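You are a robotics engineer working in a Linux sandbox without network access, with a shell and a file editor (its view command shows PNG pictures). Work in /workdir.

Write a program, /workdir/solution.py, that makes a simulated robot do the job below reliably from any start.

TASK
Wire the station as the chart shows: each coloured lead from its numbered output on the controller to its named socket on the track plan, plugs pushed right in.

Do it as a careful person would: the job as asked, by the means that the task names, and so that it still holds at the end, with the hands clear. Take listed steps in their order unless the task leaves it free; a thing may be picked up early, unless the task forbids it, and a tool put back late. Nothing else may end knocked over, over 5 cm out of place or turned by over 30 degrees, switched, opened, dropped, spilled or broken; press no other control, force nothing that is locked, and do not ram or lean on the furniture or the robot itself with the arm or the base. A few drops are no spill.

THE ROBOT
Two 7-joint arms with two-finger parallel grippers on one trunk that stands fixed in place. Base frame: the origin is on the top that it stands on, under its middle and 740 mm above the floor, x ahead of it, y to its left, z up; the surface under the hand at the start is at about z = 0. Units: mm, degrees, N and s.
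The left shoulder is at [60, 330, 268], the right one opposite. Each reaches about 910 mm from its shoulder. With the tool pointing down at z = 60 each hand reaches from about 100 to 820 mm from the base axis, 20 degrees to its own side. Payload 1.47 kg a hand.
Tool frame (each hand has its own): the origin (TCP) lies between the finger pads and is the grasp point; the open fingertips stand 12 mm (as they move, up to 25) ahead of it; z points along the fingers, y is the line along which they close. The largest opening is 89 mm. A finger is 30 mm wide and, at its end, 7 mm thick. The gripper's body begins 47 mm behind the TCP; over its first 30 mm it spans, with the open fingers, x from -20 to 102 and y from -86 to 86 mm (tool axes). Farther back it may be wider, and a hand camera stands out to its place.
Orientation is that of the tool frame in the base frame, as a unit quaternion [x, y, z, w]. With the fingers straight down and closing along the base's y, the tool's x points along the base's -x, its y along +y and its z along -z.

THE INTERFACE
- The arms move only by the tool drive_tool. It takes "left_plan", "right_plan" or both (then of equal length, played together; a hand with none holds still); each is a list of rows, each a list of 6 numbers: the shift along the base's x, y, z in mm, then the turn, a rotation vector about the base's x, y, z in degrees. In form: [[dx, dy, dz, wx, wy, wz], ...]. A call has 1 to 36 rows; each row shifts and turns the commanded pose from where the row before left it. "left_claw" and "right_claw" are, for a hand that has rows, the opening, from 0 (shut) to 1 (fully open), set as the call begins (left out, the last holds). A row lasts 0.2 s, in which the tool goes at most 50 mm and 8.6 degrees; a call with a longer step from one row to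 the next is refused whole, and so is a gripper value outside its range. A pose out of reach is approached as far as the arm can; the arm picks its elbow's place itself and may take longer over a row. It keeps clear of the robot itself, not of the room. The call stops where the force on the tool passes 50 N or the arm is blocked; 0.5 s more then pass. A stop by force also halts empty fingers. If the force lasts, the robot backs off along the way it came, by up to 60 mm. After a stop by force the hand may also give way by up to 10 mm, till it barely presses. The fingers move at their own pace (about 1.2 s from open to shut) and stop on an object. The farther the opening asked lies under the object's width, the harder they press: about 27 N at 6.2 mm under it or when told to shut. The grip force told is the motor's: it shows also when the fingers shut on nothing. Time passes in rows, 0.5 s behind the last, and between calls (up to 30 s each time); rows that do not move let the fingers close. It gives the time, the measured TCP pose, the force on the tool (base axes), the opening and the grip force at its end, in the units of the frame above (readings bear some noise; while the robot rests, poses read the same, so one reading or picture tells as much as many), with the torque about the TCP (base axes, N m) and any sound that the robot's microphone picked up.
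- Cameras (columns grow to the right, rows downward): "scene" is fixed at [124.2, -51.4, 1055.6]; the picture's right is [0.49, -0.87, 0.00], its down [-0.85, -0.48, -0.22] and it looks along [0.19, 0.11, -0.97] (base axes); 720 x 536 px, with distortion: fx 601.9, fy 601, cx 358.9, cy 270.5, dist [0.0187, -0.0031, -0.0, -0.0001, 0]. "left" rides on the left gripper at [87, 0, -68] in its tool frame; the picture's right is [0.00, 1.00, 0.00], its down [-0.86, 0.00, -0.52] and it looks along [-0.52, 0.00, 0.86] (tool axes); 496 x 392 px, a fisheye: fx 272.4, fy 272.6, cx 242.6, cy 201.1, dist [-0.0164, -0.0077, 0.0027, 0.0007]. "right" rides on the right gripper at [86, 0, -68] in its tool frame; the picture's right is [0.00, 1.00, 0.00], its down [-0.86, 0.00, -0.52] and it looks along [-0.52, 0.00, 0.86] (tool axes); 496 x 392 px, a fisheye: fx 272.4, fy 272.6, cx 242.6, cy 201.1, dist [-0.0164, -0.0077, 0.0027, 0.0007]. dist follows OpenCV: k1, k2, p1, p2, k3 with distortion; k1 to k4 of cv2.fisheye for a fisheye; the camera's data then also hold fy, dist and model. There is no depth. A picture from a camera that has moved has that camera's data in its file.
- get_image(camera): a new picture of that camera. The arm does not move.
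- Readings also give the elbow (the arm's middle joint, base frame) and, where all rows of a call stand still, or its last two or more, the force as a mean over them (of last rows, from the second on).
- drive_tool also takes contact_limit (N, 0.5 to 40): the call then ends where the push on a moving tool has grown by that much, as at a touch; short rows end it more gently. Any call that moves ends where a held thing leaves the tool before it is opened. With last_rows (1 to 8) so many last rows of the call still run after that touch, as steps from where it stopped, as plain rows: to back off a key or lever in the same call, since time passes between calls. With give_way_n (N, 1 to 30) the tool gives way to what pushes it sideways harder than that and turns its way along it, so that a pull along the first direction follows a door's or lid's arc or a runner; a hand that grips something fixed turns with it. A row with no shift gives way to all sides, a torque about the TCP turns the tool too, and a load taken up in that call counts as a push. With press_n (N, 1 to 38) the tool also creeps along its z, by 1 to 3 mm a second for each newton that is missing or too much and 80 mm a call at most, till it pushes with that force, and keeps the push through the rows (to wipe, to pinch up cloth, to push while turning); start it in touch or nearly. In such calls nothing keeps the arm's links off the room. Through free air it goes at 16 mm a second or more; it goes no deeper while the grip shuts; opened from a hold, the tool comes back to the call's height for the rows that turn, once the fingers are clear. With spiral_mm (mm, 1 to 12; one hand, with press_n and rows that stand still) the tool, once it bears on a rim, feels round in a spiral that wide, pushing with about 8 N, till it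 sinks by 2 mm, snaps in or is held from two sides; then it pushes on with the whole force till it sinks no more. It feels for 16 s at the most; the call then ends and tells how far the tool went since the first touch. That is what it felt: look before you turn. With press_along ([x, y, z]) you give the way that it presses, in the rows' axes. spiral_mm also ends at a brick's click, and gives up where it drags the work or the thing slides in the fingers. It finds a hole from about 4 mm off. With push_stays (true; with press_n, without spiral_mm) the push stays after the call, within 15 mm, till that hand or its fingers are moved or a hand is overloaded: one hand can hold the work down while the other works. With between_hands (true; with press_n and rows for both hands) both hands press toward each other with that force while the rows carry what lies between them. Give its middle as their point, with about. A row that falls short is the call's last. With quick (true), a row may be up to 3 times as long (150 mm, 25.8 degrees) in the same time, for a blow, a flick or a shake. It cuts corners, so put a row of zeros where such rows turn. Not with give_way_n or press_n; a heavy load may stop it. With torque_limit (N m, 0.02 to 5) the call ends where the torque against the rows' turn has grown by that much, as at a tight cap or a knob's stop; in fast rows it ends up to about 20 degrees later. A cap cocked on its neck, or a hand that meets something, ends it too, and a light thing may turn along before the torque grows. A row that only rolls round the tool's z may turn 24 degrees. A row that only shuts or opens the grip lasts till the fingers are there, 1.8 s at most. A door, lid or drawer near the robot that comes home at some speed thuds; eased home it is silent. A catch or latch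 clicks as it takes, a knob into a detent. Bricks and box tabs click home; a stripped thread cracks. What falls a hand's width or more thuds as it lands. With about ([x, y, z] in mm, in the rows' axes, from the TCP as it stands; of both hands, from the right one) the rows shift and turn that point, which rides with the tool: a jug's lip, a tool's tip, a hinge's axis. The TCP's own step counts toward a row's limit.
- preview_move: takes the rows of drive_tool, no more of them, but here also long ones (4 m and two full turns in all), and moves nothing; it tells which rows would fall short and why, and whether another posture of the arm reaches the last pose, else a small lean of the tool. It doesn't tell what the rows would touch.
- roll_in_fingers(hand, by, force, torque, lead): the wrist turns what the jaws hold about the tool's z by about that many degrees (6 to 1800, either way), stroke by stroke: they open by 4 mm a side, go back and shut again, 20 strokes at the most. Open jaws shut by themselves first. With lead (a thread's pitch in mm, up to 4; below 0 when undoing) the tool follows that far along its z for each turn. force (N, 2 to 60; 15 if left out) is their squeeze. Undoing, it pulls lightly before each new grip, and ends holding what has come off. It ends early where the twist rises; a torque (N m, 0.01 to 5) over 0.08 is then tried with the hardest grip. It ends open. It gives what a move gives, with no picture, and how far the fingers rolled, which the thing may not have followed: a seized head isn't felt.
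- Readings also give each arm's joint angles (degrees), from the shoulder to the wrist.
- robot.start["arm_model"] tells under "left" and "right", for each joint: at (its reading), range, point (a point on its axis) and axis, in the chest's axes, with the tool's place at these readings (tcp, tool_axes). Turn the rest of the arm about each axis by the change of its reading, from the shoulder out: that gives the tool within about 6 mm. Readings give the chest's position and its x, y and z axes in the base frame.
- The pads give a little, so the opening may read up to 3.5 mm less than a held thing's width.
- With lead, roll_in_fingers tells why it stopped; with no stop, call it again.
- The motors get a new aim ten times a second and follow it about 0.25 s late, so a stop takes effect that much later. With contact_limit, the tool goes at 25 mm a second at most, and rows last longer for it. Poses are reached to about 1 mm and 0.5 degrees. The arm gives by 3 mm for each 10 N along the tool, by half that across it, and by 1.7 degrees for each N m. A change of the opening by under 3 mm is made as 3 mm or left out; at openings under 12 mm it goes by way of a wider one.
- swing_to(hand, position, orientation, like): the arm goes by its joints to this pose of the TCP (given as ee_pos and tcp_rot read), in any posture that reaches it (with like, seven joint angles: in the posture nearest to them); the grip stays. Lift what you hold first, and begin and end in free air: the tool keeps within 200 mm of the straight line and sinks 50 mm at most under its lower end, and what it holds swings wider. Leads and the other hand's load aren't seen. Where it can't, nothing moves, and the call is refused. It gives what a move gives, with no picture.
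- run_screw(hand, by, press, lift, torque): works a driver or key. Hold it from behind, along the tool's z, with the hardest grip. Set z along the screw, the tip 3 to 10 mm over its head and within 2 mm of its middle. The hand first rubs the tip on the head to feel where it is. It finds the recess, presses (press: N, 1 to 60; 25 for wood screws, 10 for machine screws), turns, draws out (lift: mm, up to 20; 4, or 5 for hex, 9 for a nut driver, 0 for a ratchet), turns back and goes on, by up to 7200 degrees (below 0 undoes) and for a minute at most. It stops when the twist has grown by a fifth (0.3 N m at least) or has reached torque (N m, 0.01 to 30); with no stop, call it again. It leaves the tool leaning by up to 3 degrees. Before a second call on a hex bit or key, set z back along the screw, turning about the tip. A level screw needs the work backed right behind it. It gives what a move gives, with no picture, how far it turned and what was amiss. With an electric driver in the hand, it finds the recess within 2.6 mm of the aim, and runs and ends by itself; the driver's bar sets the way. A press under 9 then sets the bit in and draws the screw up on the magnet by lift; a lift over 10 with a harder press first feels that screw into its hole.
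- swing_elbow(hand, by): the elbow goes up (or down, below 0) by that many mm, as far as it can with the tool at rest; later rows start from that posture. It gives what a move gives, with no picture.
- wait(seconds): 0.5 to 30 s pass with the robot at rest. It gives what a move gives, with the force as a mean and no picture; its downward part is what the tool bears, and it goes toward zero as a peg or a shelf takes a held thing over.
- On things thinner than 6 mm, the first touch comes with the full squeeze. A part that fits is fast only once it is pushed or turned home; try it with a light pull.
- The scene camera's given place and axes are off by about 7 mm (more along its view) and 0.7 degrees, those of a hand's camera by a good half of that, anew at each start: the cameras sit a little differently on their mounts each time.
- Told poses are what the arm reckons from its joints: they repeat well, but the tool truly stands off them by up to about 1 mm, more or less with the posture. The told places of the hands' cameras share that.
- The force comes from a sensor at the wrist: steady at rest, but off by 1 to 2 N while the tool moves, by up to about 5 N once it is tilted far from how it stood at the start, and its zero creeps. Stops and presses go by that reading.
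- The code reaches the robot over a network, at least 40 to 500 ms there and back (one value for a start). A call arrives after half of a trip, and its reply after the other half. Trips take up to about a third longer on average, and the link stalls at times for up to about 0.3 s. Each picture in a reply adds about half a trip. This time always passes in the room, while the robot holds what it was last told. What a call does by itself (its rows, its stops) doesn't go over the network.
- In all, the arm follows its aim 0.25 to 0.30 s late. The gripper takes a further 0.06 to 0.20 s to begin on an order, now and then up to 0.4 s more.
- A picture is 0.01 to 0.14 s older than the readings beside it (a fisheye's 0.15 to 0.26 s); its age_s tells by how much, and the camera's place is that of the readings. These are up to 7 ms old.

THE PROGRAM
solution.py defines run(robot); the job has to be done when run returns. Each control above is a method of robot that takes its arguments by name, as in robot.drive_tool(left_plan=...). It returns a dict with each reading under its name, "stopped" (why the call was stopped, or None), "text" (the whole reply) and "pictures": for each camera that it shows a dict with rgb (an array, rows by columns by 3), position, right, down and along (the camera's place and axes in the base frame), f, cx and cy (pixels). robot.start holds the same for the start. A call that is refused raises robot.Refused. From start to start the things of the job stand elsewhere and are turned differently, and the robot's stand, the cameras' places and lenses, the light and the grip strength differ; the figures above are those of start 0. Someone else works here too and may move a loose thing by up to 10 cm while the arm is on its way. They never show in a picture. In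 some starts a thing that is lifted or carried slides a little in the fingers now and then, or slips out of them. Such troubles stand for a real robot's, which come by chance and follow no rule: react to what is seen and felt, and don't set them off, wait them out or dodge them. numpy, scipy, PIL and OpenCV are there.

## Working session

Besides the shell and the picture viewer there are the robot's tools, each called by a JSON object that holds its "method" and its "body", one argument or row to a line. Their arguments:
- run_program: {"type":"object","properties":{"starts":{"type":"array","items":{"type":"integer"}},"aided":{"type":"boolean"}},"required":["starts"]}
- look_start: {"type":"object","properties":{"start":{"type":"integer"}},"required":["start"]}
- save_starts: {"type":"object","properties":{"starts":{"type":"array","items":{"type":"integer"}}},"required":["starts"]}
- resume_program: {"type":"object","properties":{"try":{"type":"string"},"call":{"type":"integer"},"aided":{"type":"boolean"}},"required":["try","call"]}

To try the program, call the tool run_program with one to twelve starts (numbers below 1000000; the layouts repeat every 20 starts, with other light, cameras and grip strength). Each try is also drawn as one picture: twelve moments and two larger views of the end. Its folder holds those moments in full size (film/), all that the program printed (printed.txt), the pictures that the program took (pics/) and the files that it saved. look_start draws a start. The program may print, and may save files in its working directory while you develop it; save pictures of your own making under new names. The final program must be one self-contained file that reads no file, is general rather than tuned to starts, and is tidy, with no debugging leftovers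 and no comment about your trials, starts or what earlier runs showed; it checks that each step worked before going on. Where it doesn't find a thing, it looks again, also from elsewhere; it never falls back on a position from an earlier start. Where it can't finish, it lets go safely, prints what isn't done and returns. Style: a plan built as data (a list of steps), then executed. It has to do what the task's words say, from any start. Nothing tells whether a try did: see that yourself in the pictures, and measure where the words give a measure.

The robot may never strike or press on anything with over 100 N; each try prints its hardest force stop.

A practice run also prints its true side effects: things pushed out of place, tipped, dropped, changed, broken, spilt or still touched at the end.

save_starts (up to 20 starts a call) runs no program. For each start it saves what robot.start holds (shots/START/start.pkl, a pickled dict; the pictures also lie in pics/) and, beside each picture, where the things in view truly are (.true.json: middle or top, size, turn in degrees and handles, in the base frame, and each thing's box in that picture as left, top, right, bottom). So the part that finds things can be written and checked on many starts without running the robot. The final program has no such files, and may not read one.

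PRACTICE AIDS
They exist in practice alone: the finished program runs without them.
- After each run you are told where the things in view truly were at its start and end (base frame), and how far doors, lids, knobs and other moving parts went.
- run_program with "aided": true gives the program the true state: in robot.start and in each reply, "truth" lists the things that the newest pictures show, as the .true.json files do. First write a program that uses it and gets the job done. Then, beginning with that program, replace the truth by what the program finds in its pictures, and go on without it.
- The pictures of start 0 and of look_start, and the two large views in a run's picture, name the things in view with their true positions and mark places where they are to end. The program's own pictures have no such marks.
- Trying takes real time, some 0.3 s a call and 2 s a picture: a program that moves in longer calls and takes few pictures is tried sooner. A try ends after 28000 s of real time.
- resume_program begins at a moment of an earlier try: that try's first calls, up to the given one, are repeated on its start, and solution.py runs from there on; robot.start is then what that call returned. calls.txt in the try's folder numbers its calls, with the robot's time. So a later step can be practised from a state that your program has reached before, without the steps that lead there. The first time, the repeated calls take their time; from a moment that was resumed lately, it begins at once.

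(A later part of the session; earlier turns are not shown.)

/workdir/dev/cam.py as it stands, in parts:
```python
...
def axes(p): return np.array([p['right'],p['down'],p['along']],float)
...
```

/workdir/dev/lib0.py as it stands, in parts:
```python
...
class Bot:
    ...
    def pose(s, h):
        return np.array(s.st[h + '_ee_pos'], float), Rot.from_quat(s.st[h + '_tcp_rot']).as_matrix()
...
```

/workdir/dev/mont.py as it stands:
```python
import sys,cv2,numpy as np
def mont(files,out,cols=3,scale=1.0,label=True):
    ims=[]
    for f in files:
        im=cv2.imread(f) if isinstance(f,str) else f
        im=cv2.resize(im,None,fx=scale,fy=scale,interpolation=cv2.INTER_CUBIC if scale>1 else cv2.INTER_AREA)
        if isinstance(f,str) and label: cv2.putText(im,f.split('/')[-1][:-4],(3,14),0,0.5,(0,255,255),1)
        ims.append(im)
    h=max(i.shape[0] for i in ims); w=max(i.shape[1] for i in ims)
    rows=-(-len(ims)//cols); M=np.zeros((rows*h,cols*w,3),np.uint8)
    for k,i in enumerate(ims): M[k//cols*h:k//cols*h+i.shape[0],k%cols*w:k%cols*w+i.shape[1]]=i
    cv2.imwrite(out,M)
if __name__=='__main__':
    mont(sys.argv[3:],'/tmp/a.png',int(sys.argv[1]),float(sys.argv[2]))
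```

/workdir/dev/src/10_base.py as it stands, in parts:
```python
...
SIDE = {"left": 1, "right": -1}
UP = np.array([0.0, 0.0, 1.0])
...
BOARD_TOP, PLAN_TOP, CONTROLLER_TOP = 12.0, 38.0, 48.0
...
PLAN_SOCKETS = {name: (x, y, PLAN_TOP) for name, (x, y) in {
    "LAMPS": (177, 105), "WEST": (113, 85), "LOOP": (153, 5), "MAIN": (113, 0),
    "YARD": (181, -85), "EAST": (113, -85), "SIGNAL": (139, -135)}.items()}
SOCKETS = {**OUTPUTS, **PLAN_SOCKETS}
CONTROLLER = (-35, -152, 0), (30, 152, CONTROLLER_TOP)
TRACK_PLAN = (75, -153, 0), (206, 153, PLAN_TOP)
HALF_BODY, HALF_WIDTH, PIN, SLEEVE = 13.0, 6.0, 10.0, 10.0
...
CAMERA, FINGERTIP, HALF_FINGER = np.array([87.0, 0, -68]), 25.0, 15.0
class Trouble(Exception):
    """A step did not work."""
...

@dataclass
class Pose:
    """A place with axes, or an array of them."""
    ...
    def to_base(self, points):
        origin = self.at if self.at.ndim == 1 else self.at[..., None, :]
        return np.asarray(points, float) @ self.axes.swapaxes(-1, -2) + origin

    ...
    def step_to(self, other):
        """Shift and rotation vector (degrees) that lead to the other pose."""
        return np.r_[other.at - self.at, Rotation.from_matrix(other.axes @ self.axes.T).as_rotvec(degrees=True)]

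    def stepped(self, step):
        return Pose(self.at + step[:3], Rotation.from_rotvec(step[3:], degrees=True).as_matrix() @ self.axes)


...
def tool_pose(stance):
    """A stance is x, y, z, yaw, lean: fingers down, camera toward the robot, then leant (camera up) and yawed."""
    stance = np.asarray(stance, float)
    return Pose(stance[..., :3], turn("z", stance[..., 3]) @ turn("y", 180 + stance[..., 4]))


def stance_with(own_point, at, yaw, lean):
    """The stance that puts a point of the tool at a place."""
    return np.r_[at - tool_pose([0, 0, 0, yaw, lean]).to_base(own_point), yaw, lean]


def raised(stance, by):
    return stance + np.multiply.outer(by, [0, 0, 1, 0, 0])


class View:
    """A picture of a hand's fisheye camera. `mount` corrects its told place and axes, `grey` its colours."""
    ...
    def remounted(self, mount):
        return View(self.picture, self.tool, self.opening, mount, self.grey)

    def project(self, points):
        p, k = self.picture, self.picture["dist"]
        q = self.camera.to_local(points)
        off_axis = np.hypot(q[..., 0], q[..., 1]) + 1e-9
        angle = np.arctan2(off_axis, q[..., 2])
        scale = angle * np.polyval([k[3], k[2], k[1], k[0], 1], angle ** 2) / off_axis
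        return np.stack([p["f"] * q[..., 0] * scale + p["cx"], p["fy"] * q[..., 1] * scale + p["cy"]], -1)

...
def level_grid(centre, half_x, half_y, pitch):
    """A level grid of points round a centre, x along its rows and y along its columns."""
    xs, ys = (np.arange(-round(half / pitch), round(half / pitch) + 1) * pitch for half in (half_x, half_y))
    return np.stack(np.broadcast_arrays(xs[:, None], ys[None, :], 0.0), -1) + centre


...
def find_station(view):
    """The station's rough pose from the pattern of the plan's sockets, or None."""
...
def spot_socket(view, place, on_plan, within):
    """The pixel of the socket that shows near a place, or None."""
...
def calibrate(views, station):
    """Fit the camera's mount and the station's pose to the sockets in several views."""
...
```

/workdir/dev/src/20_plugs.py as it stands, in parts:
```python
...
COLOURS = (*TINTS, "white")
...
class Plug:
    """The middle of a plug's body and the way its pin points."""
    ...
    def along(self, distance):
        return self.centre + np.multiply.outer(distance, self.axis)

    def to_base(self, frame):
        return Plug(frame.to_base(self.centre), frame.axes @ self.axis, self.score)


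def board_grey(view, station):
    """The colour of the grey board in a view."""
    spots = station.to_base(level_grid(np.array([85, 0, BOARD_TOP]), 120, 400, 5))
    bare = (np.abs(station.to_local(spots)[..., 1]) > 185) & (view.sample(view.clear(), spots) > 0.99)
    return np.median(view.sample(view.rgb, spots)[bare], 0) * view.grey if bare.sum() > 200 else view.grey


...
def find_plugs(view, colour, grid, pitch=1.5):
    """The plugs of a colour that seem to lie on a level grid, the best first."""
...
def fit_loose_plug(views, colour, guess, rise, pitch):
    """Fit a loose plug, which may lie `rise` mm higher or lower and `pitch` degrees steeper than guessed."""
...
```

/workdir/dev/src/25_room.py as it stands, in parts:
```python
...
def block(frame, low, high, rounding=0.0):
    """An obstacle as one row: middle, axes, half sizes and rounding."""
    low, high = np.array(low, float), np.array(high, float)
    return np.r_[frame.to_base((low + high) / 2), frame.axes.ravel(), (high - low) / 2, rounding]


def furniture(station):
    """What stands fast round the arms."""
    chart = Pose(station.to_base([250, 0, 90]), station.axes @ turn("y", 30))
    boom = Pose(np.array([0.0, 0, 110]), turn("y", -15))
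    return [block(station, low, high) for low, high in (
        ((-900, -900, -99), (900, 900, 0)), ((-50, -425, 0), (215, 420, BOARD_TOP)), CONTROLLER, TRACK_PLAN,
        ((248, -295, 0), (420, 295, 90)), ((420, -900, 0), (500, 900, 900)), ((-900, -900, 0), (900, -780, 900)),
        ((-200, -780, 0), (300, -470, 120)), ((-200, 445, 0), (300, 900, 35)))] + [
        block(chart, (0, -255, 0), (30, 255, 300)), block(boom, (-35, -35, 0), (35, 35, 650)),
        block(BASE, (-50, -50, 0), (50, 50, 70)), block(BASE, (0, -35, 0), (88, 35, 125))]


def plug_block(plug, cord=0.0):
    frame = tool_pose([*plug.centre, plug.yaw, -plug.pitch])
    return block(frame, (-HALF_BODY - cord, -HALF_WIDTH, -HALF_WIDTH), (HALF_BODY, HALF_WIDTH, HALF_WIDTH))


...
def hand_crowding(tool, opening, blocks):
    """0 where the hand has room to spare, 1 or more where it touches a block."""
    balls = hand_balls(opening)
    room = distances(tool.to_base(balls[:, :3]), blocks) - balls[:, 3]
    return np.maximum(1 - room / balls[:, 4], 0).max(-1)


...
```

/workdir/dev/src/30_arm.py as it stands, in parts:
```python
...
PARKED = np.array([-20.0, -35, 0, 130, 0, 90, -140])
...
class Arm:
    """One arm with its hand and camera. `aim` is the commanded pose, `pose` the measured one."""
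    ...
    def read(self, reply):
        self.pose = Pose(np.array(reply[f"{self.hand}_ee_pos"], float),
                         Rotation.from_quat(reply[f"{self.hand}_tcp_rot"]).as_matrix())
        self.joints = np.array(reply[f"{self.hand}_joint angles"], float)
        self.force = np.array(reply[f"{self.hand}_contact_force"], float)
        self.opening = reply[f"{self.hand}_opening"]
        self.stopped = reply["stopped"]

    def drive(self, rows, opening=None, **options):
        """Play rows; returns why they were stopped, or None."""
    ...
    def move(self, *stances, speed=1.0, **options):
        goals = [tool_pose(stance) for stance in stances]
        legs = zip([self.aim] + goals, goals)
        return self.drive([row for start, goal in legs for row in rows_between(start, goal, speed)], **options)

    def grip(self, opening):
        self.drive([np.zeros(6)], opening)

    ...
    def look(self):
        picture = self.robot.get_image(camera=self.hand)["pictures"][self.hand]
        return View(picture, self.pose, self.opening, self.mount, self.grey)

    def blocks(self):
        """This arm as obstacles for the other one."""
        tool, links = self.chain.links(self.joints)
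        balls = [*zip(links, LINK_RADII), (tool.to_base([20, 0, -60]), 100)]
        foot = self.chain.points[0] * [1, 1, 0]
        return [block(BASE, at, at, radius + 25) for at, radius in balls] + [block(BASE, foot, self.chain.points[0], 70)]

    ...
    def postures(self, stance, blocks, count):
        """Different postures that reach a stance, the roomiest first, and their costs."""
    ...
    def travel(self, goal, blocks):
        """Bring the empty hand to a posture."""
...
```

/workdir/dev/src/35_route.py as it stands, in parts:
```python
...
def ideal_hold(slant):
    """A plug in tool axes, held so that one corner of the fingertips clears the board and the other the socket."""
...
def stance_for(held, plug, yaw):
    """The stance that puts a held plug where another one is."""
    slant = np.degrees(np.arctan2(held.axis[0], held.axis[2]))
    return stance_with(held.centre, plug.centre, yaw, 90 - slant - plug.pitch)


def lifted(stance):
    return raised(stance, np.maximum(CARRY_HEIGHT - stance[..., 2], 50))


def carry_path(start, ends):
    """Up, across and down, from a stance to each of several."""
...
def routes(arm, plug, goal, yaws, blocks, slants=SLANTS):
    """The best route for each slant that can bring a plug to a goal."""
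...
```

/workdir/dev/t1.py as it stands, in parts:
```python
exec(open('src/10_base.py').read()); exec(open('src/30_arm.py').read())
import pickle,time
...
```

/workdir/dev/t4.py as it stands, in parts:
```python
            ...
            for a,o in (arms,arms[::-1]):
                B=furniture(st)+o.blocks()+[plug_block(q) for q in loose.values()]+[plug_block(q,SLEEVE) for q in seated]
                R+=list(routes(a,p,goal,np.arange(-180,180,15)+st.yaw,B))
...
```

```bash
cd /workdir/dev; cat > src/50_job.py <<'E'
# ---------------------------------------------------------------- the job

CHART = {"blue": ("output 1", "LOOP"), "yellow": ("output 2", "YARD"), "red": ("output 3", "MAIN"),
         "white": ("output 4", "EAST"), "green": ("output 5", "WEST"), "orange": ("output 6", "LAMPS"),
         "purple": ("output 7", "SIGNAL")}


def surface_height(point):
    """The height of what is under a point (station axes)."""
    tops = [high[2] for low, high in (CONTROLLER, TRACK_PLAN, BOARD)
            if all(low[axis] < point[axis] < high[axis] for axis in (0, 1))]
    return max(tops, default=0.0)


def seated_plug(socket):
    return Plug(np.array(SOCKETS[socket]) + HALF_BODY * UP, -UP)


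class Job:
    """What is known of the station, and the steps of wiring it. Plugs are kept in station axes."""

    def __init__(self, robot):
        self.arms = [Arm(robot, hand) for hand in SIDE]
        self.loose = {colour: [] for colour in COLOURS}
        self.seated = {}

    # ---- moving about

    def obstacles(self, arm, but=None, others=True):
        blocks = furniture(arm.station)
        blocks += [plug_block(plug.to_base(arm.station)) for plugs in self.loose.values() for plug in plugs if plug is not but]
        blocks += [plug_block(seated_plug(socket).to_base(arm.station), SLEEVE) for socket in self.seated]
        for other in self.arms:
            if other is not arm:
                blocks += other.blocks(other.joints if others else PARKED)
        return blocks

    def airspace(self, arm):
        """The obstacles of a travelling hand, which also stays over the cords."""
        return self.obstacles(arm) + [block(arm.station, (-60, -460, 0), (230, 460, 112))]

    def park(self, arm):
        if np.abs(arm.joints - PARKED).max() > 10:
            arm.travel(PARKED, self.airspace(arm))

    def make_way(self, arm):
        for other in self.arms:
            if other is not arm:
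                self.park(other)

    def look_from(self, arm, at, yaws, lean):
        """A view with the camera at a point (station axes), at the most comfortable of some yaws."""
        self.make_way(arm)
        blocks, choices = self.airspace(arm), []
        for yaw in yaws:
            stance = stance_with(CAMERA, arm.station.to_base(at), arm.station.yaw + yaw, lean)
            if hand_crowding(tool_pose(stance), arm.opening, blocks) < 1:
                choices += zip(*arm.postures(stance, blocks, 1))
        if not choices:
            raise Trouble(f"the {arm.hand} camera cannot get to its viewpoint")
        arm.travel(min(choices, key=lambda choice: choice[1])[0], blocks)
        arm.drive([np.zeros(6)])
        return arm.look()

    # ---- looking

    def survey(self, arm):
        """Find the station, and learn how the camera sits on its mount."""
        side = arm.side
        views = [self.look_from(arm, (110, side * 60 - 30, 400), [side * 10], 15)]
        station = find_station(views[0])
        if station is None:
            raise Trouble("the station is not in view")
        arm.station = station
        for x, y, z, yaw, lean in ((70, 40, 270, 70, 10), (80, 130, 250, -15, 35), (-20, -130, 250, 20, -15)):
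            views.append(self.look_from(arm, (x, side * y, z), [side * yaw], lean))
        arm.mount, arm.station = calibrate(views, station)
        arm.grey = board_grey(views[0].remounted(arm.mount), arm.station)
        view = self.look_from(arm, (30, side * 290, 260), [side * 30], 15)
        for colour in COLOURS:
            found = [plug for plug in self.plugs_in(arm, [view], colour, np.array([0, side * 290, 18.0]), 150) if plug.centre[1] * side > 0]
            self.loose[colour] += found[:2]
        note({c: [p.centre.round().tolist() for p in ps] for c, ps in self.loose.items()})

    def plugs_in(self, arm, views, colour, near, reach):
        """The loose plugs of a colour round a point, in station axes."""
        found = []
        grid = level_grid(arm.station.to_base(near), reach, reach, 1.5)
        for guess in find_plugs(views[0], colour, grid)[:4]:
            free = len(views) > 1
            plug = fit_loose_plug(views, colour, guess, 8 if free else 0.1, 15 if free else 0.1)
            note("  plug?", colour, arm.station.to_local(plug.centre).round(1), "yaw %.1f pitch %.1f" % (plug.yaw - arm.station.yaw, plug.pitch), "%.2f %.2f" % (guess.score, plug.score))
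            if plug.score > 0.6 and guess.score > 0.7:
                found.append(plug.to_local(arm.station))
        return found

    def sight(self, colour):
        """Look again at a lead's loose plugs."""
        near = np.mean([plug.centre for plug in self.loose[colour]], 0)
        arm = next(arm for arm in self.arms if arm.side * near[1] > 0)
        views = [self.look_from(arm, near + [10, arm.side * aside, 235], arm.side * np.array([0, 30, 60]), 25) for aside in (-55, 65)]
        found = self.plugs_in(arm, views, colour, np.r_[near[:2], 18], 130)
        if not found:
            raise Trouble(f"no loose {colour} plug shows")
        self.loose[colour] = sorted(found[:2 - list(self.seated.values()).count(colour)], key=lambda plug: abs(plug.centre[1]))

    # ---- handling

    def plan_route(self, plug, goal):
        found = []
        for arm in self.arms:
            yaws = np.arange(-180, 180, 15) + arm.station.yaw
            found += routes(arm, plug.to_base(arm.station), goal.to_base(arm.station), yaws, self.obstacles(arm, plug, False))
        note(' | '.join('%s %.2f s%d k%d y%d' % (r.arm.hand[0], r.cost, r.slant, r.skew, r.yaw) for r in sorted(found, key=lambda r: r.cost)[:4]))
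        if not found:
            raise Trouble("no way to take the plug")
        return min(found, key=lambda route: route.cost)

    def pick(self, route, colour, plug):
        arm, held = route.arm, ideal_hold(route.slant)
        self.make_way(arm)
        arm.travel(route.posture, self.airspace(arm))
        seen = plug.to_base(arm.station)
        stance = stance_for(held, seen, seen.yaw + route.skew)
        arm.move(raised(stance, 55), opening=45, speed=0.7)
        fresh = fit_loose_plug([arm.look()], colour, seen, 0.1, 0.1)
        note("  close look", (fresh.centre - seen.centre).round(1), "%.1f %.2f" % (fresh.yaw - seen.yaw, fresh.score))
        stance = stance_for(held, fresh, fresh.yaw + route.skew)
        arm.move(raised(stance, 45), opening=route.opening)
        arm.move(raised(stance, 12), speed=0.4)
        arm.move(raised(stance, -5), speed=0.05, contact_limit=3)
        note("  touch %.1f" % (arm.pose.at[2] - stance[2]))
        stance[2] = arm.pose.at[2] + 1
        arm.move(stance)
        arm.grip(0)
        if not 10 < arm.opening < 13.5:
            raise Trouble("the fingers did not close on the plug")
        self.loose[colour] = [other for other in self.loose[colour] if other is not plug]
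        return stance, held

    def plug_in(self, colour, socket):
        self.sight(colour)
        plug = self.loose[colour][0]
        route = self.plan_route(plug, seated_plug(socket))
        arm = route.arm
        start, held = self.pick(route, colour, plug)
        goal = seated_plug(socket).to_base(arm.station)
        end = stance_for(held, goal, route.yaw)
        path = carry_path(start, end)
        arm.move(*path[:-3], speed=0.8)
        view = arm.look()
        arm.move(raised(end, 20), speed=0.4)
        arm.move(raised(end, 18))
        view = arm.look()
        arm.move(raised(end, 3), speed=0.04, contact_limit=14)
        note("  pushed to %.1f" % (arm.pose.at[2] - end[2]))
        arm.move(raised(end, -10), speed=0.03, contact_limit=20)
        note("  pushed to %.1f" % (arm.pose.at[2] - end[2]))
        end[2] = arm.pose.at[2] + 0.5
        arm.move(end)
        arm.grip(RELEASE_OPENING)
        back = end - np.r_[tool_pose(end).axes[:, 2] * 40, 0, 0]
        while arm.move(back, speed=0.3):
            pass
        view = arm.look()
        arm.move(lifted(back), speed=0.5)
        self.seated[socket] = colour


def run(robot):
    job = Job(robot)
    for arm in job.arms:
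        job.survey(arm)
    for colour, *sockets in [('red','MAIN','output 3'),('green','WEST','output 5'),('blue','output 1','LOOP'),('white','output 4','EAST'),('purple','output 7','SIGNAL'),('yellow','YARD','output 2'),('orange','LAMPS','output 6')]:
        for socket in sockets:
            note("==", colour, socket)
            job.plug_in(colour, socket)
        job.arms[0].robot.get_image(camera="scene")
    for arm in job.arms:
        job.park(arm)
    job.arms[0].robot.get_image(camera="scene")
E
python3 - <<'E'
def sub(f,a,b):
    s=open(f).read(); assert a in s,(f,a); open(f,'w').write(s.replace(a,b))
sub('src/10_base.py','CONTROLLER = (-35','BOARD = (-50, -425, 0), (215, 425, BOARD_TOP)\nCONTROLLER = (-35')
sub('src/25_room.py','((-50, -425, 0), (215, 420, BOARD_TOP)),','BOARD,')
sub('src/30_arm.py','''    def blocks(self):
        """This arm as obstacles for the other one."""
        tool, links = self.chain.links(self.joints)''','''    def blocks(self, joints):
        """This arm in a posture, as obstacles for the other one."""
        tool, links = self.chain.links(joints)''')
sub('src/20_plugs.py','''        return Plug(frame.to_base(self.centre), frame.axes @ self.axis, self.score)
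''','''        return Plug(frame.to_base(self.centre), frame.axes @ self.axis, self.score)

    def to_local(self, frame):
        return Plug(frame.to_local(self.centre), self.axis @ frame.axes, self.score)
''')
sub('src/20_plugs.py','@dataclass\nclass Plug','@dataclass(eq=False)\nclass Plug')
sub('t4.py','o.blocks()','o.blocks(PARKED)')
E
cat > dbg.py <<'E'
# ---- development logging
import pickle, time as _time, traceback
LOG = []
_trace = open('trace.txt', 'w')
def note(*a):
    print(*a, file=_trace); _trace.flush()
_drive, _look, _swing, _read = Arm.drive, Arm.look, Arm.swing, Arm.read
_N = [0, 0.0]
def _fmt(v): return ' '.join('%.1f' % x for x in v)
def _r(self, reply):
    _read(self, reply); _N[1] = reply['t']; self.text = reply['text']
def _d(self, rows, opening=None, **o):
    want = self.aim
    for r in rows: want = want.stepped(r)
    s = _drive(self, rows, opening, **o); _N[0] += -(-len(rows) // 36)
    e = want.step_to(self.pose)
    note('   .%d t%.0f %s n=%d %s at %s err %s/%.1f F %s op %.1f J %s %s' % (_N[0], _N[1], self.hand[0], len(rows), {k: v for k, v in o.items() if k != 'press_along'} or '', _fmt(self.pose.at), _fmt(e[:3]), np.linalg.norm(e[3:]), _fmt(self.force), self.opening, self.joints.round().astype(int).tolist(), (s or '')[:90]))
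    if 'press_n' in o or 'sound' in self.text.lower() or 'heard' in self.text.lower(): note('      text:', ' '.join(l for l in self.text.split('\n') if not l.startswith(('left_', 'right_', 'chest', 't:')))[:500])
    return s
def _l(self):
    v = _look(self); _N[0] += 1
    LOG.append(dict(hand=self.hand, picture=v.picture, at=v.tool.at, axes=v.tool.axes, opening=v.opening, mount=self.mount.copy(), grey=self.grey.copy(), joints=self.joints, station=(self.station.at, self.station.axes)))
    note('   .%d %s look #%d' % (_N[0], self.hand[0], len(LOG) - 1))
    return v
def _s(self, joints):
    _swing(self, joints); _N[0] += 1
    note('   .%d t%.0f %s swing at %s J %s off %.1f %s' % (_N[0], _N[1], self.hand[0], _fmt(self.pose.at), self.joints.round().astype(int).tolist(), np.abs(joints - self.joints).max(), self.stopped or ''))
Arm.drive, Arm.look, Arm.swing, Arm.read = _d, _l, _s, _r
_run = run
def run(robot):
    try: _run(robot)
    except Exception as e:
        note(traceback.format_exc()); print('EXC', repr(e)[:200])
    finally:
        pickle.dump(LOG, open('log.pkl', 'wb')); print('cpu %.0f t %.0f calls %d' % (_time.process_time(), _N[1], _N[0]))
E
cat > load.py <<'E'
import glob,pickle,time,json,re,sys
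for _f in sorted(glob.glob('/workdir/dev/src/*.py')): exec(compile(open(_f).read(),_f,'exec'))
from mont import mont
def note(*a): print(*a)
np.set_printoptions(precision=2,suppress=True,linewidth=170)
def views(run):
    L=pickle.load(open(glob.glob(f'/workdir/runs/{run}/log.pkl')[0],'rb')); out=[]
    for e in L:
        v=View(e['picture'],Pose(e['at'],e['axes']),e['opening'],e['mount'],e.get('grey',np.full(3,100.))); v.hand=e['hand']; v.mount=e['mount']; v.station=None if e['station'] is None else Pose(*e['station']); v.joints=e.get('joints')
        out.append(v)
    return out
def bgr(a): return np.clip(a,0,255).astype(np.uint8)[:,:,::-1].copy()
def show(run,idx,cols=4,scale=1.0,crop=None):
    V=views(run); ims=[]
    for i in idx:
        im=bgr(V[i].picture['rgb'])
        if crop: im=im[crop[0]:crop[1],crop[2]:crop[3]].copy()
        cv2.putText(im,'#%d'%i,(3,14),0,0.5,(0,255,255),1); ims.append(im)
    mont(ims,'/tmp/a.png',cols,scale)
E
cat > build.sh <<'E'
#!/bin/bash
cd /workdir/dev; cat src/*.py $@ dbg.py > ../solution.py; python3 -m py_compile ../solution.py && wc -l ../solution.py
E
chmod +x build.sh; ./build.sh
```

```text
920 ../solution.py
```

{"method": "run_program", "body": {
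  "starts": [0]
}}

```text
start 0: the program ran to its end; ended at 185 s after 126 calls; force stops 0; side effects: none; picture: runs/006_start0/film.png
truly, at the start (base frame, mm): red lead middle [347.0, -247.0, 14.0]; red plug middle [237.0, -226.0, 18.0], turned 88.0 degrees; red plug middle [236.0, -259.0, 18.0], turned 88.0 degrees; blue lead middle [366.0, 230.0, 14.0]; blue plug middle [257.0, 250.0, 18.0], turned 88.0 degrees; blue plug middle [255.0, 217.0, 18.0], turned 88.0 degrees; yellow lead middle [341.0, -388.0, 14.0]; yellow plug middle [232.0, -366.0, 18.0], turned 88.0 degrees; yellow plug middle [231.0, -399.0, 18.0], turned 88.0 degrees; green lead middle [363.0, 162.0, 14.0]; green plug middle [254.0, 183.0, 18.0], turned 88.0 degrees; green plug middle [253.0, 150.0, 18.0], turned 88.0 degrees; white lead middle [369.0, 296.0, 14.0]; white plug middle [259.0, 317.0, 18.0], turned 88.0 degrees; white plug middle [258.0, 284.0, 18.0], turned 88.0 degrees; purple lead middle [344.0, -318.0, 14.0]
truly, at the end (base frame, mm): red lead middle [427.0, 24.0, 58.0]; red plug middle [364.0, -43.0, 52.0], turned 87.0 degrees; red plug middle [373.0, 130.0, 23.0], turned 72.0 degrees; blue lead middle [366.0, 230.0, 14.0]; blue plug middle [257.0, 250.0, 18.0], turned 88.0 degrees; blue plug middle [255.0, 217.0, 18.0], turned 88.0 degrees; yellow lead middle [341.0, -388.0, 14.0]; yellow plug middle [232.0, -366.0, 18.0], turned 88.0 degrees; yellow plug middle [231.0, -399.0, 18.0], turned 88.0 degrees; green lead middle [407.0, 114.0, 34.0]; green plug middle [266.0, 171.0, 18.0], turned 75.0 degrees; green plug middle [373.0, 37.0, 48.0], turned 72.0 degrees; white lead middle [369.0, 296.0, 14.0]; white plug middle [259.0, 317.0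, 18.0], turned 88.0 degrees; white plug middle [258.0, 284.0, 18.0], turned 88.0 degrees; purple lead middle [344.0, -318.0, 14.0]
  return _methods._mean(a, axis=axis, dtype=dtype,
  ret = ret.dtype.type(ret / rcount)
EXC IndexError('invalid index to scalar variable.')
cpu 12 t 185 calls 125
```

```bash
cd /workdir; cut -c1-190 runs/006_start0/trace.txt | grep -v "swing.*off [01]\.[0-9] $" | grep -v " n=1  at" | head -120
```

```text
   .5 l look #0
   .8 l look #1
   .12 l look #2
   .16 l look #3
   .17 t24 l swing at 413.8 114.5 193.2 J [22, -2, 16, 125, -13, 66, -113] off 6.6 
   .20 l look #4
  plug? orange [ -5.5 385.9  18. ] yaw -0.7 pitch 0.0 0.98 0.78
  plug? orange [ -5.6 419.6  18. ] yaw -1.7 pitch 0.0 0.98 0.82
  plug? green [ -5.4 188.5  18. ] yaw 1.4 pitch 0.0 0.99 0.85
  plug? green [ -5.4 221.5  18. ] yaw 1.1 pitch 0.0 0.99 0.86
  plug? blue [ -5.4 255.7  18. ] yaw 0.3 pitch 0.0 1.00 0.86
  plug? blue [ -5.3 288.7  18. ] yaw 0.3 pitch 0.0 1.00 0.84
  plug? white [ -5.7 322.6  18. ] yaw -0.6 pitch -0.0 0.92 0.73
  plug? white [ -5.5 356.4  18. ] yaw -2.6 pitch -0.0 0.87 0.62
  plug? white [140.  171.7  18. ] yaw 5.3 pitch -0.0 0.78 0.55
  plug? white [-147.6  339.9   18. ] yaw 63.6 pitch 0.0 0.71 0.67
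{'red': [], 'orange': [[-6.0, 386.0, 18.0], [-6.0, 420.0, 18.0]], 'yellow': [], 'green': [[-5.0, 189.0, 18.0], [-5.0, 222.0, 18.0]], 'blue': [[-5.0, 256.0, 18.0], [-5.0, 289.0, 18.0]], 'purp
   .24 r look #5
   .27 r look #6
   .30 t41 r swing at 363.4 -163.9 144.3 J [136, -37, -102, 117, -20, 89, -145] off 3.3 
   .32 r look #7
   .33 t44 r swing at 335.4 54.8 207.2 J [130, 2, -70, 121, -16, 57, -89] off 6.8 
   .35 r look #8
   .36 t50 r swing at 393.8 -191.2 175.1 J [90, -22, -62, 134, -21, 68, -109] off 2.0 
   .39 r look #9
  plug? red [  -4.5 -221.5   18. ] yaw -0.6 pitch 0.0 0.99 0.86
  plug? red [  -4.4 -188.5   18. ] yaw -1.0 pitch 0.0 0.99 0.85
  plug? yellow [  -4.1 -361.8   18. ] yaw 0.6 pitch 0.0 0.99 0.85
  plug? yellow [  -4.  -328.8   18. ] yaw 0.4 pitch 0.0 0.99 0.87
  plug? purple [  -3.8 -291.5   18. ] yaw -0.0 pitch 0.0 0.99 0.84
  plug? purple [  -4.1 -258.6   18. ] yaw -0.3 pitch 0.0 0.99 0.86
  plug? white [ 141.4 -170.9   18. ] yaw -1.2 pitch -0.0 0.78 0.60
  plug? white [-118.3 -290.5   18. ] yaw -81.1 pitch 0.0 0.68 0.63
  plug? white [-120.6 -317.8   18. ] yaw 65.5 pitch 0.0 0.61 0.55
{'red': [[-4.0, -222.0, 18.0], [-4.0, -188.0, 18.0]], 'orange': [[-6.0, 386.0, 18.0], [-6.0, 420.0, 18.0]], 'yellow': [[-4.0, -362.0, 18.0], [-4.0, -329.0, 18.0]], 'green': [[-5.0, 189.0, 18
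== red MAIN
   .42 r look #10
   .45 r look #11
  plug? red [  -5.3 -188.8   18.6] yaw -0.0 pitch -1.5 0.99 0.86
  plug? red [  -5.4 -221.8   18.6] yaw -0.1 pitch -2.3 0.99 0.86
r 0.31 s35 k0 y-2 | r 0.34 s42 k0 y-77 | l 0.41 s35 k0 y-2 | l 0.46 s42 k0 y72
   .47 t65 r swing at 256.3 -225.7 155.0 J [113, -43, -94, 132, -10, 97, -136] off 2.2 
   .48 t67 r n=2  at 256.1 -226.0 94.7 err -0.1 0.0 -0.0/0.1 F -1.7 -1.4 0.8 op 44.8 J [120, -47, -105, 134, -16, 89, -136] 
   .49 r look #12
  close look [ 0.3 -0.4  0. ] -0.1 0.84
   .51 t70 r n=2  at 256.4 -226.2 51.9 err -0.1 0.3 0.2/0.1 F -1.6 -1.6 0.7 op 22.0 J [125, -51, -113, 133, -21, 84, -136] 
   .52 t72 r n=8 {'contact_limit': 3} at 256.2 -226.4 40.5 err -0.3 0.1 5.8/0.1 F -1.1 -1.7 1.7 op 21.6 J [126, -52, -114, 133, -22, 83, -136] stopped in row 8 (right hand): the force on the
  touch 0.8
   .55 t80 r n=20  at 341.7 -41.7 154.9 err -0.6 -0.7 -0.1/0.2 F 0.0 0.2 -0.5 op 12.0 J [89, -17, -32, 151, -64, 44, -72] 
   .56 r look #13
   .57 t82 r n=4  at 342.4 -41.9 89.1 err 0.1 -0.9 -0.5/0.3 F 0.0 0.5 -0.3 op 12.0 J [86, -4, -33, 151, -73, 32, -60] 
   .59 r look #14
   .60 t85 r n=9 {'contact_limit': 14} at 341.0 -41.2 77.3 err -1.3 -0.2 4.7/0.3 F -2.3 -0.9 1.1 op 12.0 J [86, -1, -32, 151, -74, 30, -57] stopped in row 9 (right hand): the force on the to
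  pushed to 7.7
   .61 t88 r n=13 {'contact_limit': 20} at 341.3 -41.5 69.8 err -1.0 -0.5 10.2/0.3 F -3.6 0.1 2.0 op 12.0 J [85, 1, -32, 150, -77, 29, -54] stopped in row 12 (right hand): the force on the t
      text: right joints allow a turn about the tool's z of: [230.0, -120.0] heard: snap stopped in row 12 (right hand): the force on the tool changed by as much as was asked; the commanded 
  pushed to 0.2
   .64 t92 r n=3  at 320.5 -40.2 102.1 err 1.1 -0.3 -1.0/0.4 F -0.3 0.7 -0.5 op 23.2 J [87, -8, -29, 153, -70, 36, -61] 
   .65 r look #15
   .66 t94 r n=3  at 320.7 -40.9 154.4 err 1.3 -1.0 -0.6/0.4 F 0.2 0.3 -0.5 op 23.2 J [87, -19, -27, 153, -62, 45, -71] 
== red output 3
   .67 t96 r swing at 290.4 -230.7 155.6 J [84, -65, -68, 150, -34, 81, -97] off 2.3 
   .69 r look #16
   .72 r look #17
  plug? red [  -6.1 -206.6   19.1] yaw 46.7 pitch 6.0 0.97 0.86
  plug? red [  72.1 -141.    25.1] yaw -152.3 pitch 22.1 0.53 0.35
  plug? red [  55.7 -148.9   26.7] yaw 21.3 pitch 26.9 0.46 0.32
l 0.12 s42 k0 y42 | r 0.29 s42 k0 y-32 | l 0.30 s35 k0 y42 | r 0.33 s35 k0 y27
   .75 t107 l swing at 438.4 93.9 275.4 J [18, -6, 2, 118, 27, 71, -126] off 2.1 
   .76 t109 l swing at 247.9 -232.6 155.1 J [57, 23, 3, 107, 53, 52, -111] off 2.4 
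   .77 t112 l n=2  at 247.6 -233.7 99.2 err -0.2 -0.2 0.4/0.3 F 0.0 0.4 -0.4 op 44.8 J [56, 29, 5, 107, 56, 48, -116] 
   .78 l look #18
  close look [-1.   0.2  0. ] 0.3 0.85
   .80 t114 l n=2  at 246.5 -233.5 55.6 err -0.3 -0.2 -0.2/0.2 F 0.5 0.5 0.0 op 21.6 J [55, 34, 7, 107, 59, 44, -121] 
   .81 t117 l n=8 {'contact_limit': 3} at 247.1 -233.7 41.3 err 0.3 -0.4 2.5/0.1 F -0.3 0.3 0.6 op 21.6 J [55, 36, 7, 106, 59, 43, -122] stopped in row 8 (left hand): the force on the tool c
  touch -2.5
   .84 t124 l n=20  at 234.9 -11.5 154.8 err -1.0 0.3 -0.2/0.4 F 0.0 0.2 -0.3 op 12.0 J [79, 7, 3, 126, -35, 78, -38] 
   .85 l look #19
   .86 t126 l n=4  at 235.1 -11.6 98.9 err -0.8 0.2 -0.3/0.2 F 0.0 0.2 0.1 op 12.0 J [82, 13, -1, 128, -36, 70, -34] 
   .88 l look #20
   .89 t130 l n=9 {'contact_limit': 14} at 234.9 -12.4 90.2 err -1.0 -0.6 8.0/0.4 F -0.8 0.2 1.6 op 12.0 J [82, 15, -1, 127, -36, 70, -33] stopped in row 9 (left hand): the force on the tool
  pushed to 11.0
   .90 t132 l n=16 {'contact_limit': 20} at 235.1 -12.4 90.1 err -0.8 -0.6 20.9/0.3 F -1.2 -0.2 1.4 op 12.0 J [82, 15, -1, 127, -36, 69, -33] stopped in row 7 (left hand): the force on the t
  pushed to 10.9
   .93 t136 l n=3  at 216.2 -29.3 120.3 err -0.1 0.7 -0.0/0.5 F 0.1 0.2 -0.2 op 23.2 J [83, 13, 1, 124, -34, 74, -35] 
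   .94 l look #21
   .95 t137 l n=3  at 216.4 -29.4 170.4 err 0.1 0.6 0.1/0.7 F 0.0 0.1 -0.3 op 23.2 J [83, 8, 2, 122, -33, 81, -38] 
== green WEST
   .96 t139 l swing at 335.1 111.2 224.9 J [81, -25, -28, 139, -30, 70, -55] off 3.6 
   .97 t141 l swing at 288.3 153.1 154.0 J [85, -58, -64, 157, -29, 59, -71] off 2.2 
   .99 l look #22
   .102 l look #23
  plug? green [ -5.7 188.4  18.3] yaw 0.9 pitch -3.3 0.99 0.85
  plug? green [ -9.8 216.2  13.6] yaw -78.6 pitch 15.3 0.52 0.33
r 0.27 s42 k0 y-47 | l 0.29 s42 k0 y-47 | l 0.40 s35 k10 y42 | r 0.40 s35 k10 y-2
   .105 t152 r swing at 432.0 -149.8 272.0 J [6, 3, 11, 106, 14, 91, -136] off 3.0 
   .107 t156 r n=2  at 273.6 150.8 94.8 err 0.2 -0.3 -0.2/0.1 F -1.4 -0.9 0.7 op 45.2 J [36, 46, 18, 83, 27, 86, -135] 
   .108 r look #24
  close look [-1.  -0.2  0. ] 0.2 0.87
   .110 t159 r n=2  at 272.6 150.7 52.4 err 0.2 -0.2 0.3/0.3 F -1.4 -1.3 0.6 op 22.0 J [37, 50, 18, 83, 26, 83, -137] 
   .111 t162 r n=8 {'contact_limit': 3} at 272.5 151.3 39.3 err 0.1 0.4 4.2/0.3 F -1.2 -0.7 1.6 op 22.0 J [37, 52, 18, 82, 26, 82, -138] stopped in row 8 (right hand): the force on the tool 
  touch -0.8
   .114 t171 r n=34  at 353.4 58.7 155.0 err 1.0 -1.1 -0.0/0.3 F 0.8 0.0 -0.1 op 12.0 J [65, 22, 5, 106, -39, 79, -46] 
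   .115 r look #25
   .116 t173 r n=4  at 354.1 57.8 89.0 err 1.7 -2.0 -0.1/0.3 F 0.6 -0.4 0.0 op 12.0 J [64, 28, 5, 108, -41, 72, -40] 
   .118 r look #26
   .119 t177 r n=9 {'contact_limit': 14} at 353.6 58.6 79.1 err 1.2 -1.2 7.0/0.5 F 0.6 -0.2 0.0 op 12.0 J [64, 30, 5, 107, -42, 72, -40] stopped in row 9 (right hand): the force on the tool 
  pushed to 10.0
   .120 t180 r n=15 {'contact_limit': 20} at 353.6 59.2 78.8 err 1.2 -0.6 19.7/0.4 F 0.5 -0.2 1.9 op 12.4 J [64, 30, 5, 107, -42, 72, -39] stopped in row 9 (right hand): the force on the too
  pushed to 9.7
   .123 t184 r n=3  at 334.4 78.4 108.8 err 0.0 -1.2 -0.2/0.7 F 0.9 -0.7 0.0 op 23.2 J [66, 28, 7, 104, -40, 76, -40] 
   .124 r look #27
   .125 t185 r n=3  at 333.8 78.5 159.3 err -0.6 -1.1 0.3/0.7 F 0.8 -0.2 0.0 op 23.2 J [66, 23, 8, 103, -39, 81, -44] 
== green output 5
Traceback (most recent call last):
  File "solution.py", line 916, in run
    try: _run(robot)
         ~~~~^^^^^^^
  File "solution.py", line 881, in run
    job.plug_in(colour, socket)
```

```bash
cd /workdir/dev; python3 - <<'E'
from load import *
V=views('006_start0')
ims=[]
for i,s in ((13,'MAIN'),(14,'MAIN'),(15,'MAIN'),(19,'output 3'),(20,'output 3'),(21,'output 3'),(25,'WEST'),(26,'WEST'),(27,'WEST')):
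    v=V[i]; im=cv2.resize(bgr(v.picture['rgb']),None,fx=3,fy=3,interpolation=cv2.INTER_CUBIC)
    P=v.station.to_base(SOCKETS[s]); px=v.project(P)
    sp=spot_socket(v,P,s in PLAN_SOCKETS,5)
    h=ideal_hold(35 if s=='MAIN' else 42).to_base(v.tool)
    for q in [px]+list(v.project(h.along([13,23,-13]))): cv2.circle(im,tuple(((q+.5)*3).astype(int).tolist()),2,(0,255,255),-1)
    print(i,px,sp,v.station.at,v.station.yaw,v.mount)
    ims.append(im[250:1000,430:1030])
mont(ims,'/tmp/a.png',3,0.8)
E
```

```text
13 [240.57 117.66] [241.74 117.86] [251.02 -36.77  -0.03] -2.6328368244912714 [ 0.38 -4.1   0.1   0.23 -0.24  0.59]
14 [242.06 214.72] [242.71 215.9 ] [251.02 -36.77  -0.03] -2.6328368244912714 [ 0.38 -4.1   0.1   0.23 -0.24  0.59]
15 [240.78 203.78] [241.08 205.99] [251.02 -36.77  -0.03] -2.6328368244912714 [ 0.38 -4.1   0.1   0.23 -0.24  0.59]
19 [238.53 102.21] [237.99 102.94] [251.06 -38.29   0.1 ] -2.3055030457433356 [ 0.85  1.18  4.36 -0.04  0.23 -0.13]
20 [238.42 194.14] None [251.06 -38.29   0.1 ] -2.3055030457433356 [ 0.85  1.18  4.36 -0.04  0.23 -0.13]
21 [239.76 174.09] [239.63 175.31] [251.06 -38.29   0.1 ] -2.3055030457433356 [ 0.85  1.18  4.36 -0.04  0.23 -0.13]
25 [242.11  99.71] [241.56 100.08] [251.02 -36.77  -0.03] -2.6328368244912714 [ 0.38 -4.1   0.1   0.23 -0.24  0.59]
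26 [242.86 206.62] [241.55 207.03] [251.02 -36.77  -0.03] -2.6328368244912714 [ 0.38 -4.1   0.1   0.23 -0.24  0.59]
27 [242.52 186.4 ] None [251.02 -36.77  -0.03] -2.6328368244912714 [ 0.38 -4.1   0.1   0.23 -0.24  0.59]
```

View /tmp/a.png

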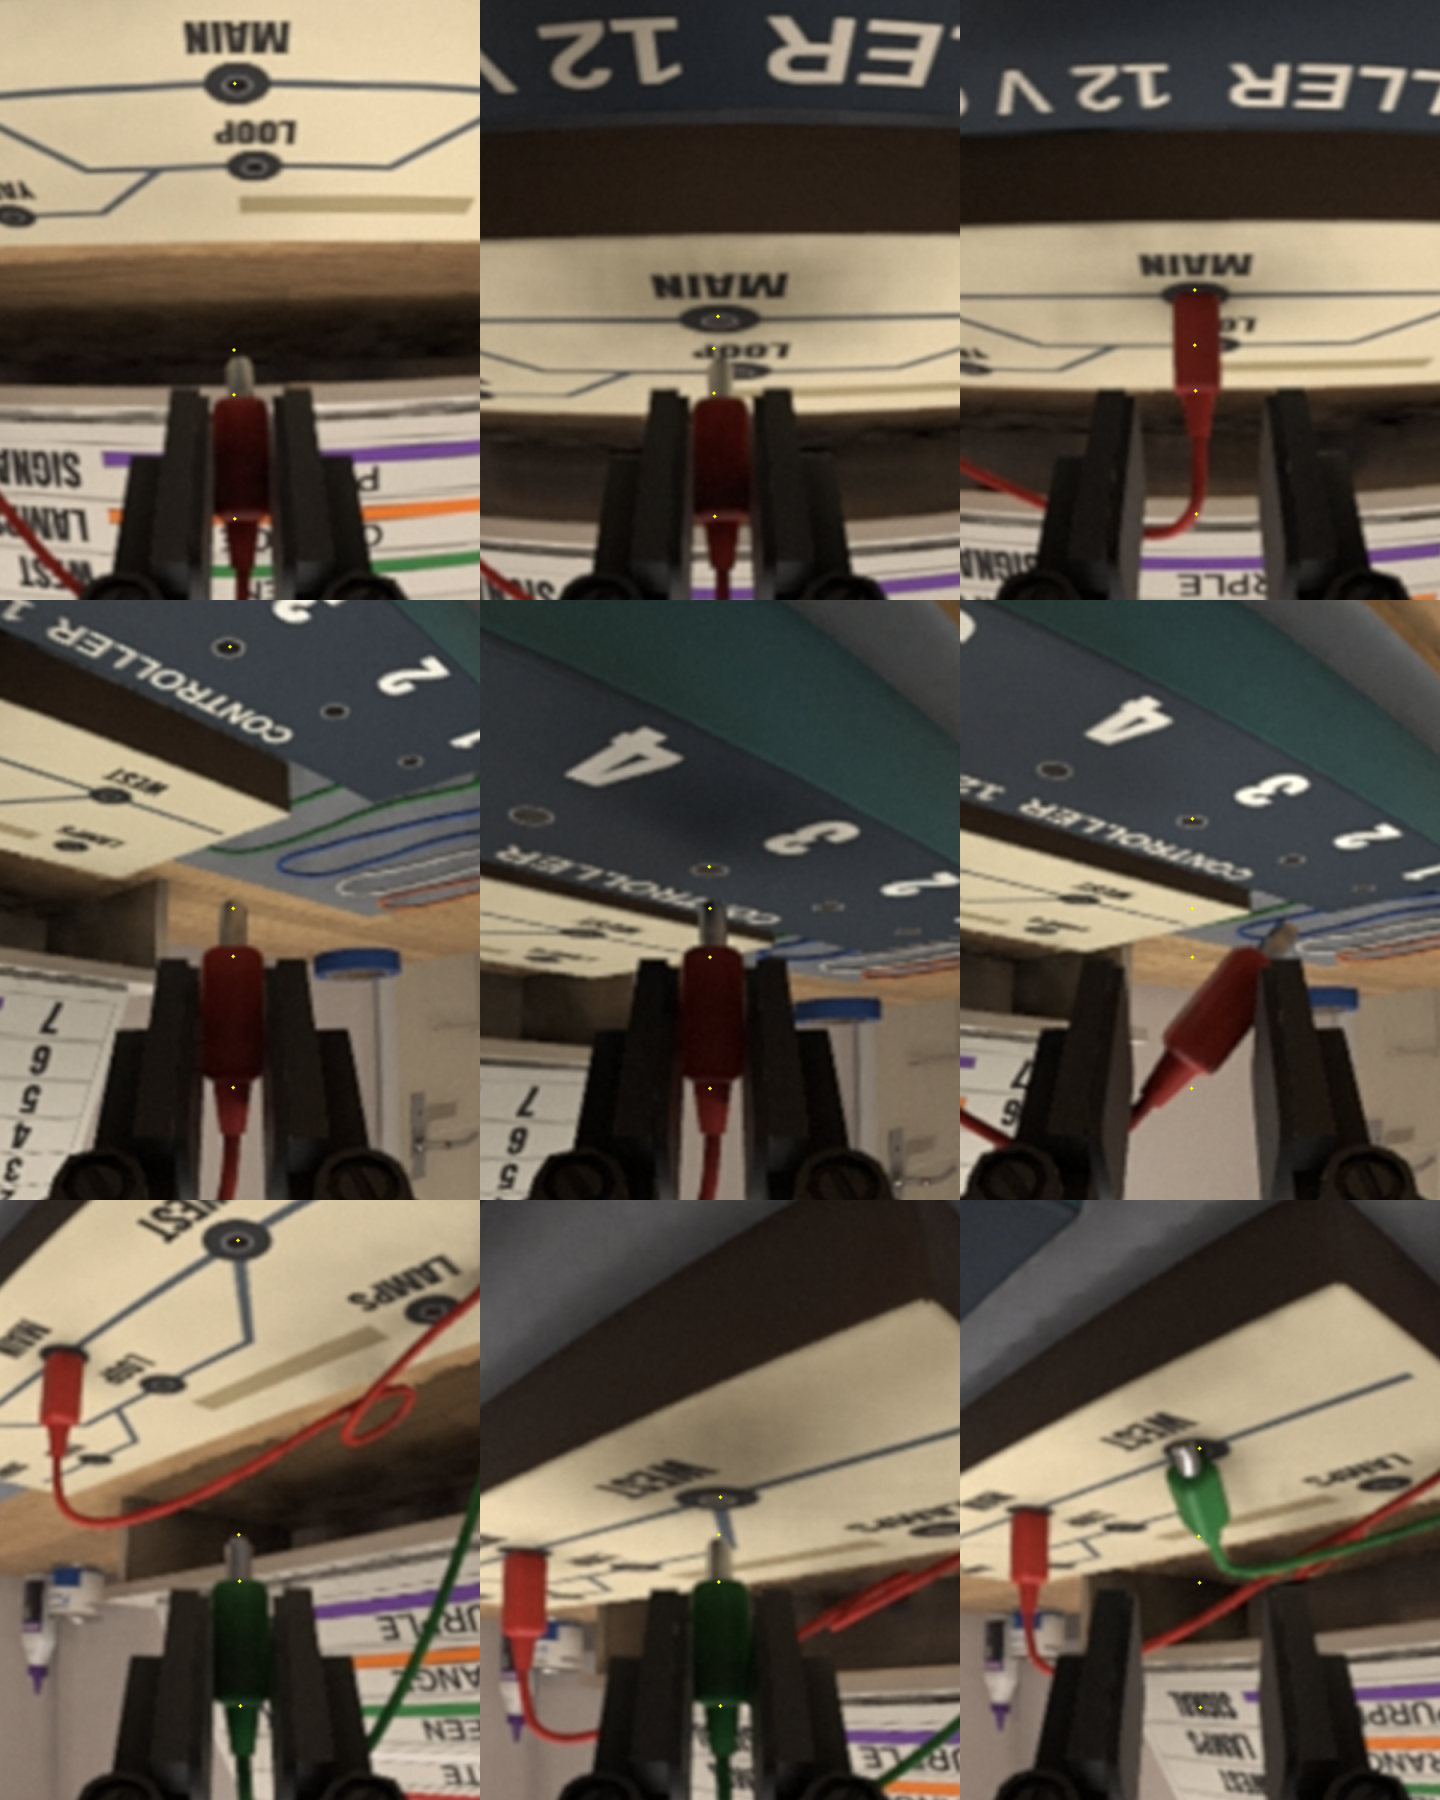

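```bash
cd /workdir; sed -n '56,64p;84,92p;116,122p' runs/006_start0/calls.txt | cut -c1-200; grep "^   .6[12]" runs/006_start0/trace.txt; grep -A1 "^   .61" runs/006_start0/trace.txt
cat > solution.py <<'E'
import numpy as np
H='left'
def short(r): return ' '.join(l for l in r['text'].split('\n') if not l.startswith(('left', 'right', 'chest', 't:')))[:600]
def run(robot):
    print([k for k in robot.start if not k.startswith(('left','right'))])
    print(robot.start.get(H+'_ee_pos'))
    r=robot.drive_tool(**{H+'_plan':[[0,0,-2,0,0,0]]*3}); print(r['t'],r[H+'_ee_pos'],r[H+'_contact_force'])
    r=robot.drive_tool(**{H+'_plan':[[0,0,0,0,0,0]]*3},press_n=20,spiral_mm=4,press_along=[0,0,-1]); print(r['t'],r[H+'_ee_pos'],r[H+'_contact_force'],r[H+'_opening'],short(r))
    robot.get_image(camera=H)
E
```

```text
56 79.8 s get_image
57 81.5 s drive_tool
58 82.4 s drive_tool
59 82.6 s get_image
60 85.2 s drive_tool
61 88.4 s drive_tool
62 89.4 s drive_tool
63 90.9 s drive_tool
64 92.3 s drive_tool
84 124.0 s drive_tool
85 124.2 s get_image
86 125.9 s drive_tool
87 126.9 s drive_tool
88 127.1 s get_image
89 129.7 s drive_tool
90 131.8 s drive_tool
91 132.8 s drive_tool
92 134.2 s drive_tool
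116 171.6 s get_image
117 173.3 s drive_tool
118 174.3 s drive_tool
119 174.5 s get_image
120 177.4 s drive_tool
121 180.0 s drive_tool
122 181.0 s drive_tool
   .61 t88 r n=13 {'contact_limit': 20} at 341.3 -41.5 69.8 err -1.0 -0.5 10.2/0.3 F -3.6 0.1 2.0 op 12.0 J [85, 1, -32, 150, -77, 29, -54] stopped in row 12 (right hand): the force on the tool changed by as much as was asked; the
   .62 t89 r n=1  at 341.5 -41.7 70.0 err -0.8 -0.7 -0.3/0.4 F -4.8 -1.2 2.7 op 12.0 J [85, 1, -32, 151, -77, 28, -55] 
   .61 t88 r n=13 {'contact_limit': 20} at 341.3 -41.5 69.8 err -1.0 -0.5 10.2/0.3 F -3.6 0.1 2.0 op 12.0 J [85, 1, -32, 150, -77, 29, -54] stopped in row 12 (right hand): the force on the tool changed by as much as was asked; the
      text: right joints allow a turn about the tool's z of: [230.0, -120.0] heard: snap stopped in row 12 (right hand): the force on the tool changed by as much as was asked; the commanded pose now lies on the row's line, as far along as the tool got
```

{"method": "resume_program", "body": {
  "try": "006_start0",
  "call": 87
}}

```text
start 0: the program ran to its end; ended at 136 s after 3 calls; force stops 0; side effects: wi red lead b is still touched; picture: runs/007_start0/film.png
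truly, at the start (base frame, mm): red lead middle [347.0, -247.0, 14.0]; red plug middle [237.0, -226.0, 18.0], turned 88.0 degrees; red plug middle [236.0, -259.0, 18.0], turned 88.0 degrees; blue lead middle [366.0, 230.0, 14.0]; blue plug middle [257.0, 250.0, 18.0], turned 88.0 degrees; blue plug middle [255.0, 217.0, 18.0], turned 88.0 degrees; yellow lead middle [341.0, -388.0, 14.0]; yellow plug middle [232.0, -366.0, 18.0], turned 88.0 degrees; yellow plug middle [231.0, -399.0, 18.0], turned 88.0 degrees; green lead middle [363.0, 162.0, 14.0]; green plug middle [254.0, 183.0, 18.0], turned 88.0 degrees; green plug middle [253.0, 150.0, 18.0], turned 88.0 degrees; white lead middle [369.0, 296.0, 14.0]; white plug middle [259.0, 317.0, 18.0], turned 88.0 degrees; white plug middle [258.0, 284.0, 18.0], turned 88.0 degrees; purple lead middle [344.0, -318.0, 14.0]
truly, at the end (base frame, mm): red lead middle [318.0, -74.0, 78.0]; red plug middle [364.0, -43.0, 52.0], turned 87.0 degrees; red plug middle [253.0, 4.0, 61.0], turned 134.0 degrees; blue lead middle [366.0, 230.0, 14.0]; blue plug middle [257.0, 250.0, 18.0], turned 88.0 degrees; blue plug middle [255.0, 217.0, 18.0], turned 88.0 degrees; yellow lead middle [341.0, -388.0, 14.0]; yellow plug middle [232.0, -366.0, 18.0], turned 88.0 degrees; yellow plug middle [230.0, -399.0, 18.0], turned 88.0 degrees; green lead middle [363.0, 162.0, 14.0]; green plug middle [254.0, 183.0, 18.0], turned 88.0 degrees; green plug middle [253.0, 150.0, 18.0], turned 88.0 degrees; white lead middle [369.0, 296.0, 14.0]; white plug middle [259.0, 317.0, 18.0], turned 88.0 degrees; white plug middle [258.0, 284.0, 18.0], turned 88.0 degrees; purple lead middle [344.0, -318.0, 14.0]
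['stopped', 'text', 't', 'chest position', 'chest axes', 'pictures', 'arm_model']
[235.3, -11.6, 98.2]
128.2 [235.2, -11.4, 91.3] [0.0, 0.1, 0.0]
135.8 [237.0, -11.2, 78.7] [0.0, -0.6, 1.2] 12.0 the left tool went since the first touch: [1.9, 0.5, -11.7] heard: snap stopped in row 3 (left hand): it sank and bears again, or is held from two sides; the commanded pose is now the measured one
```

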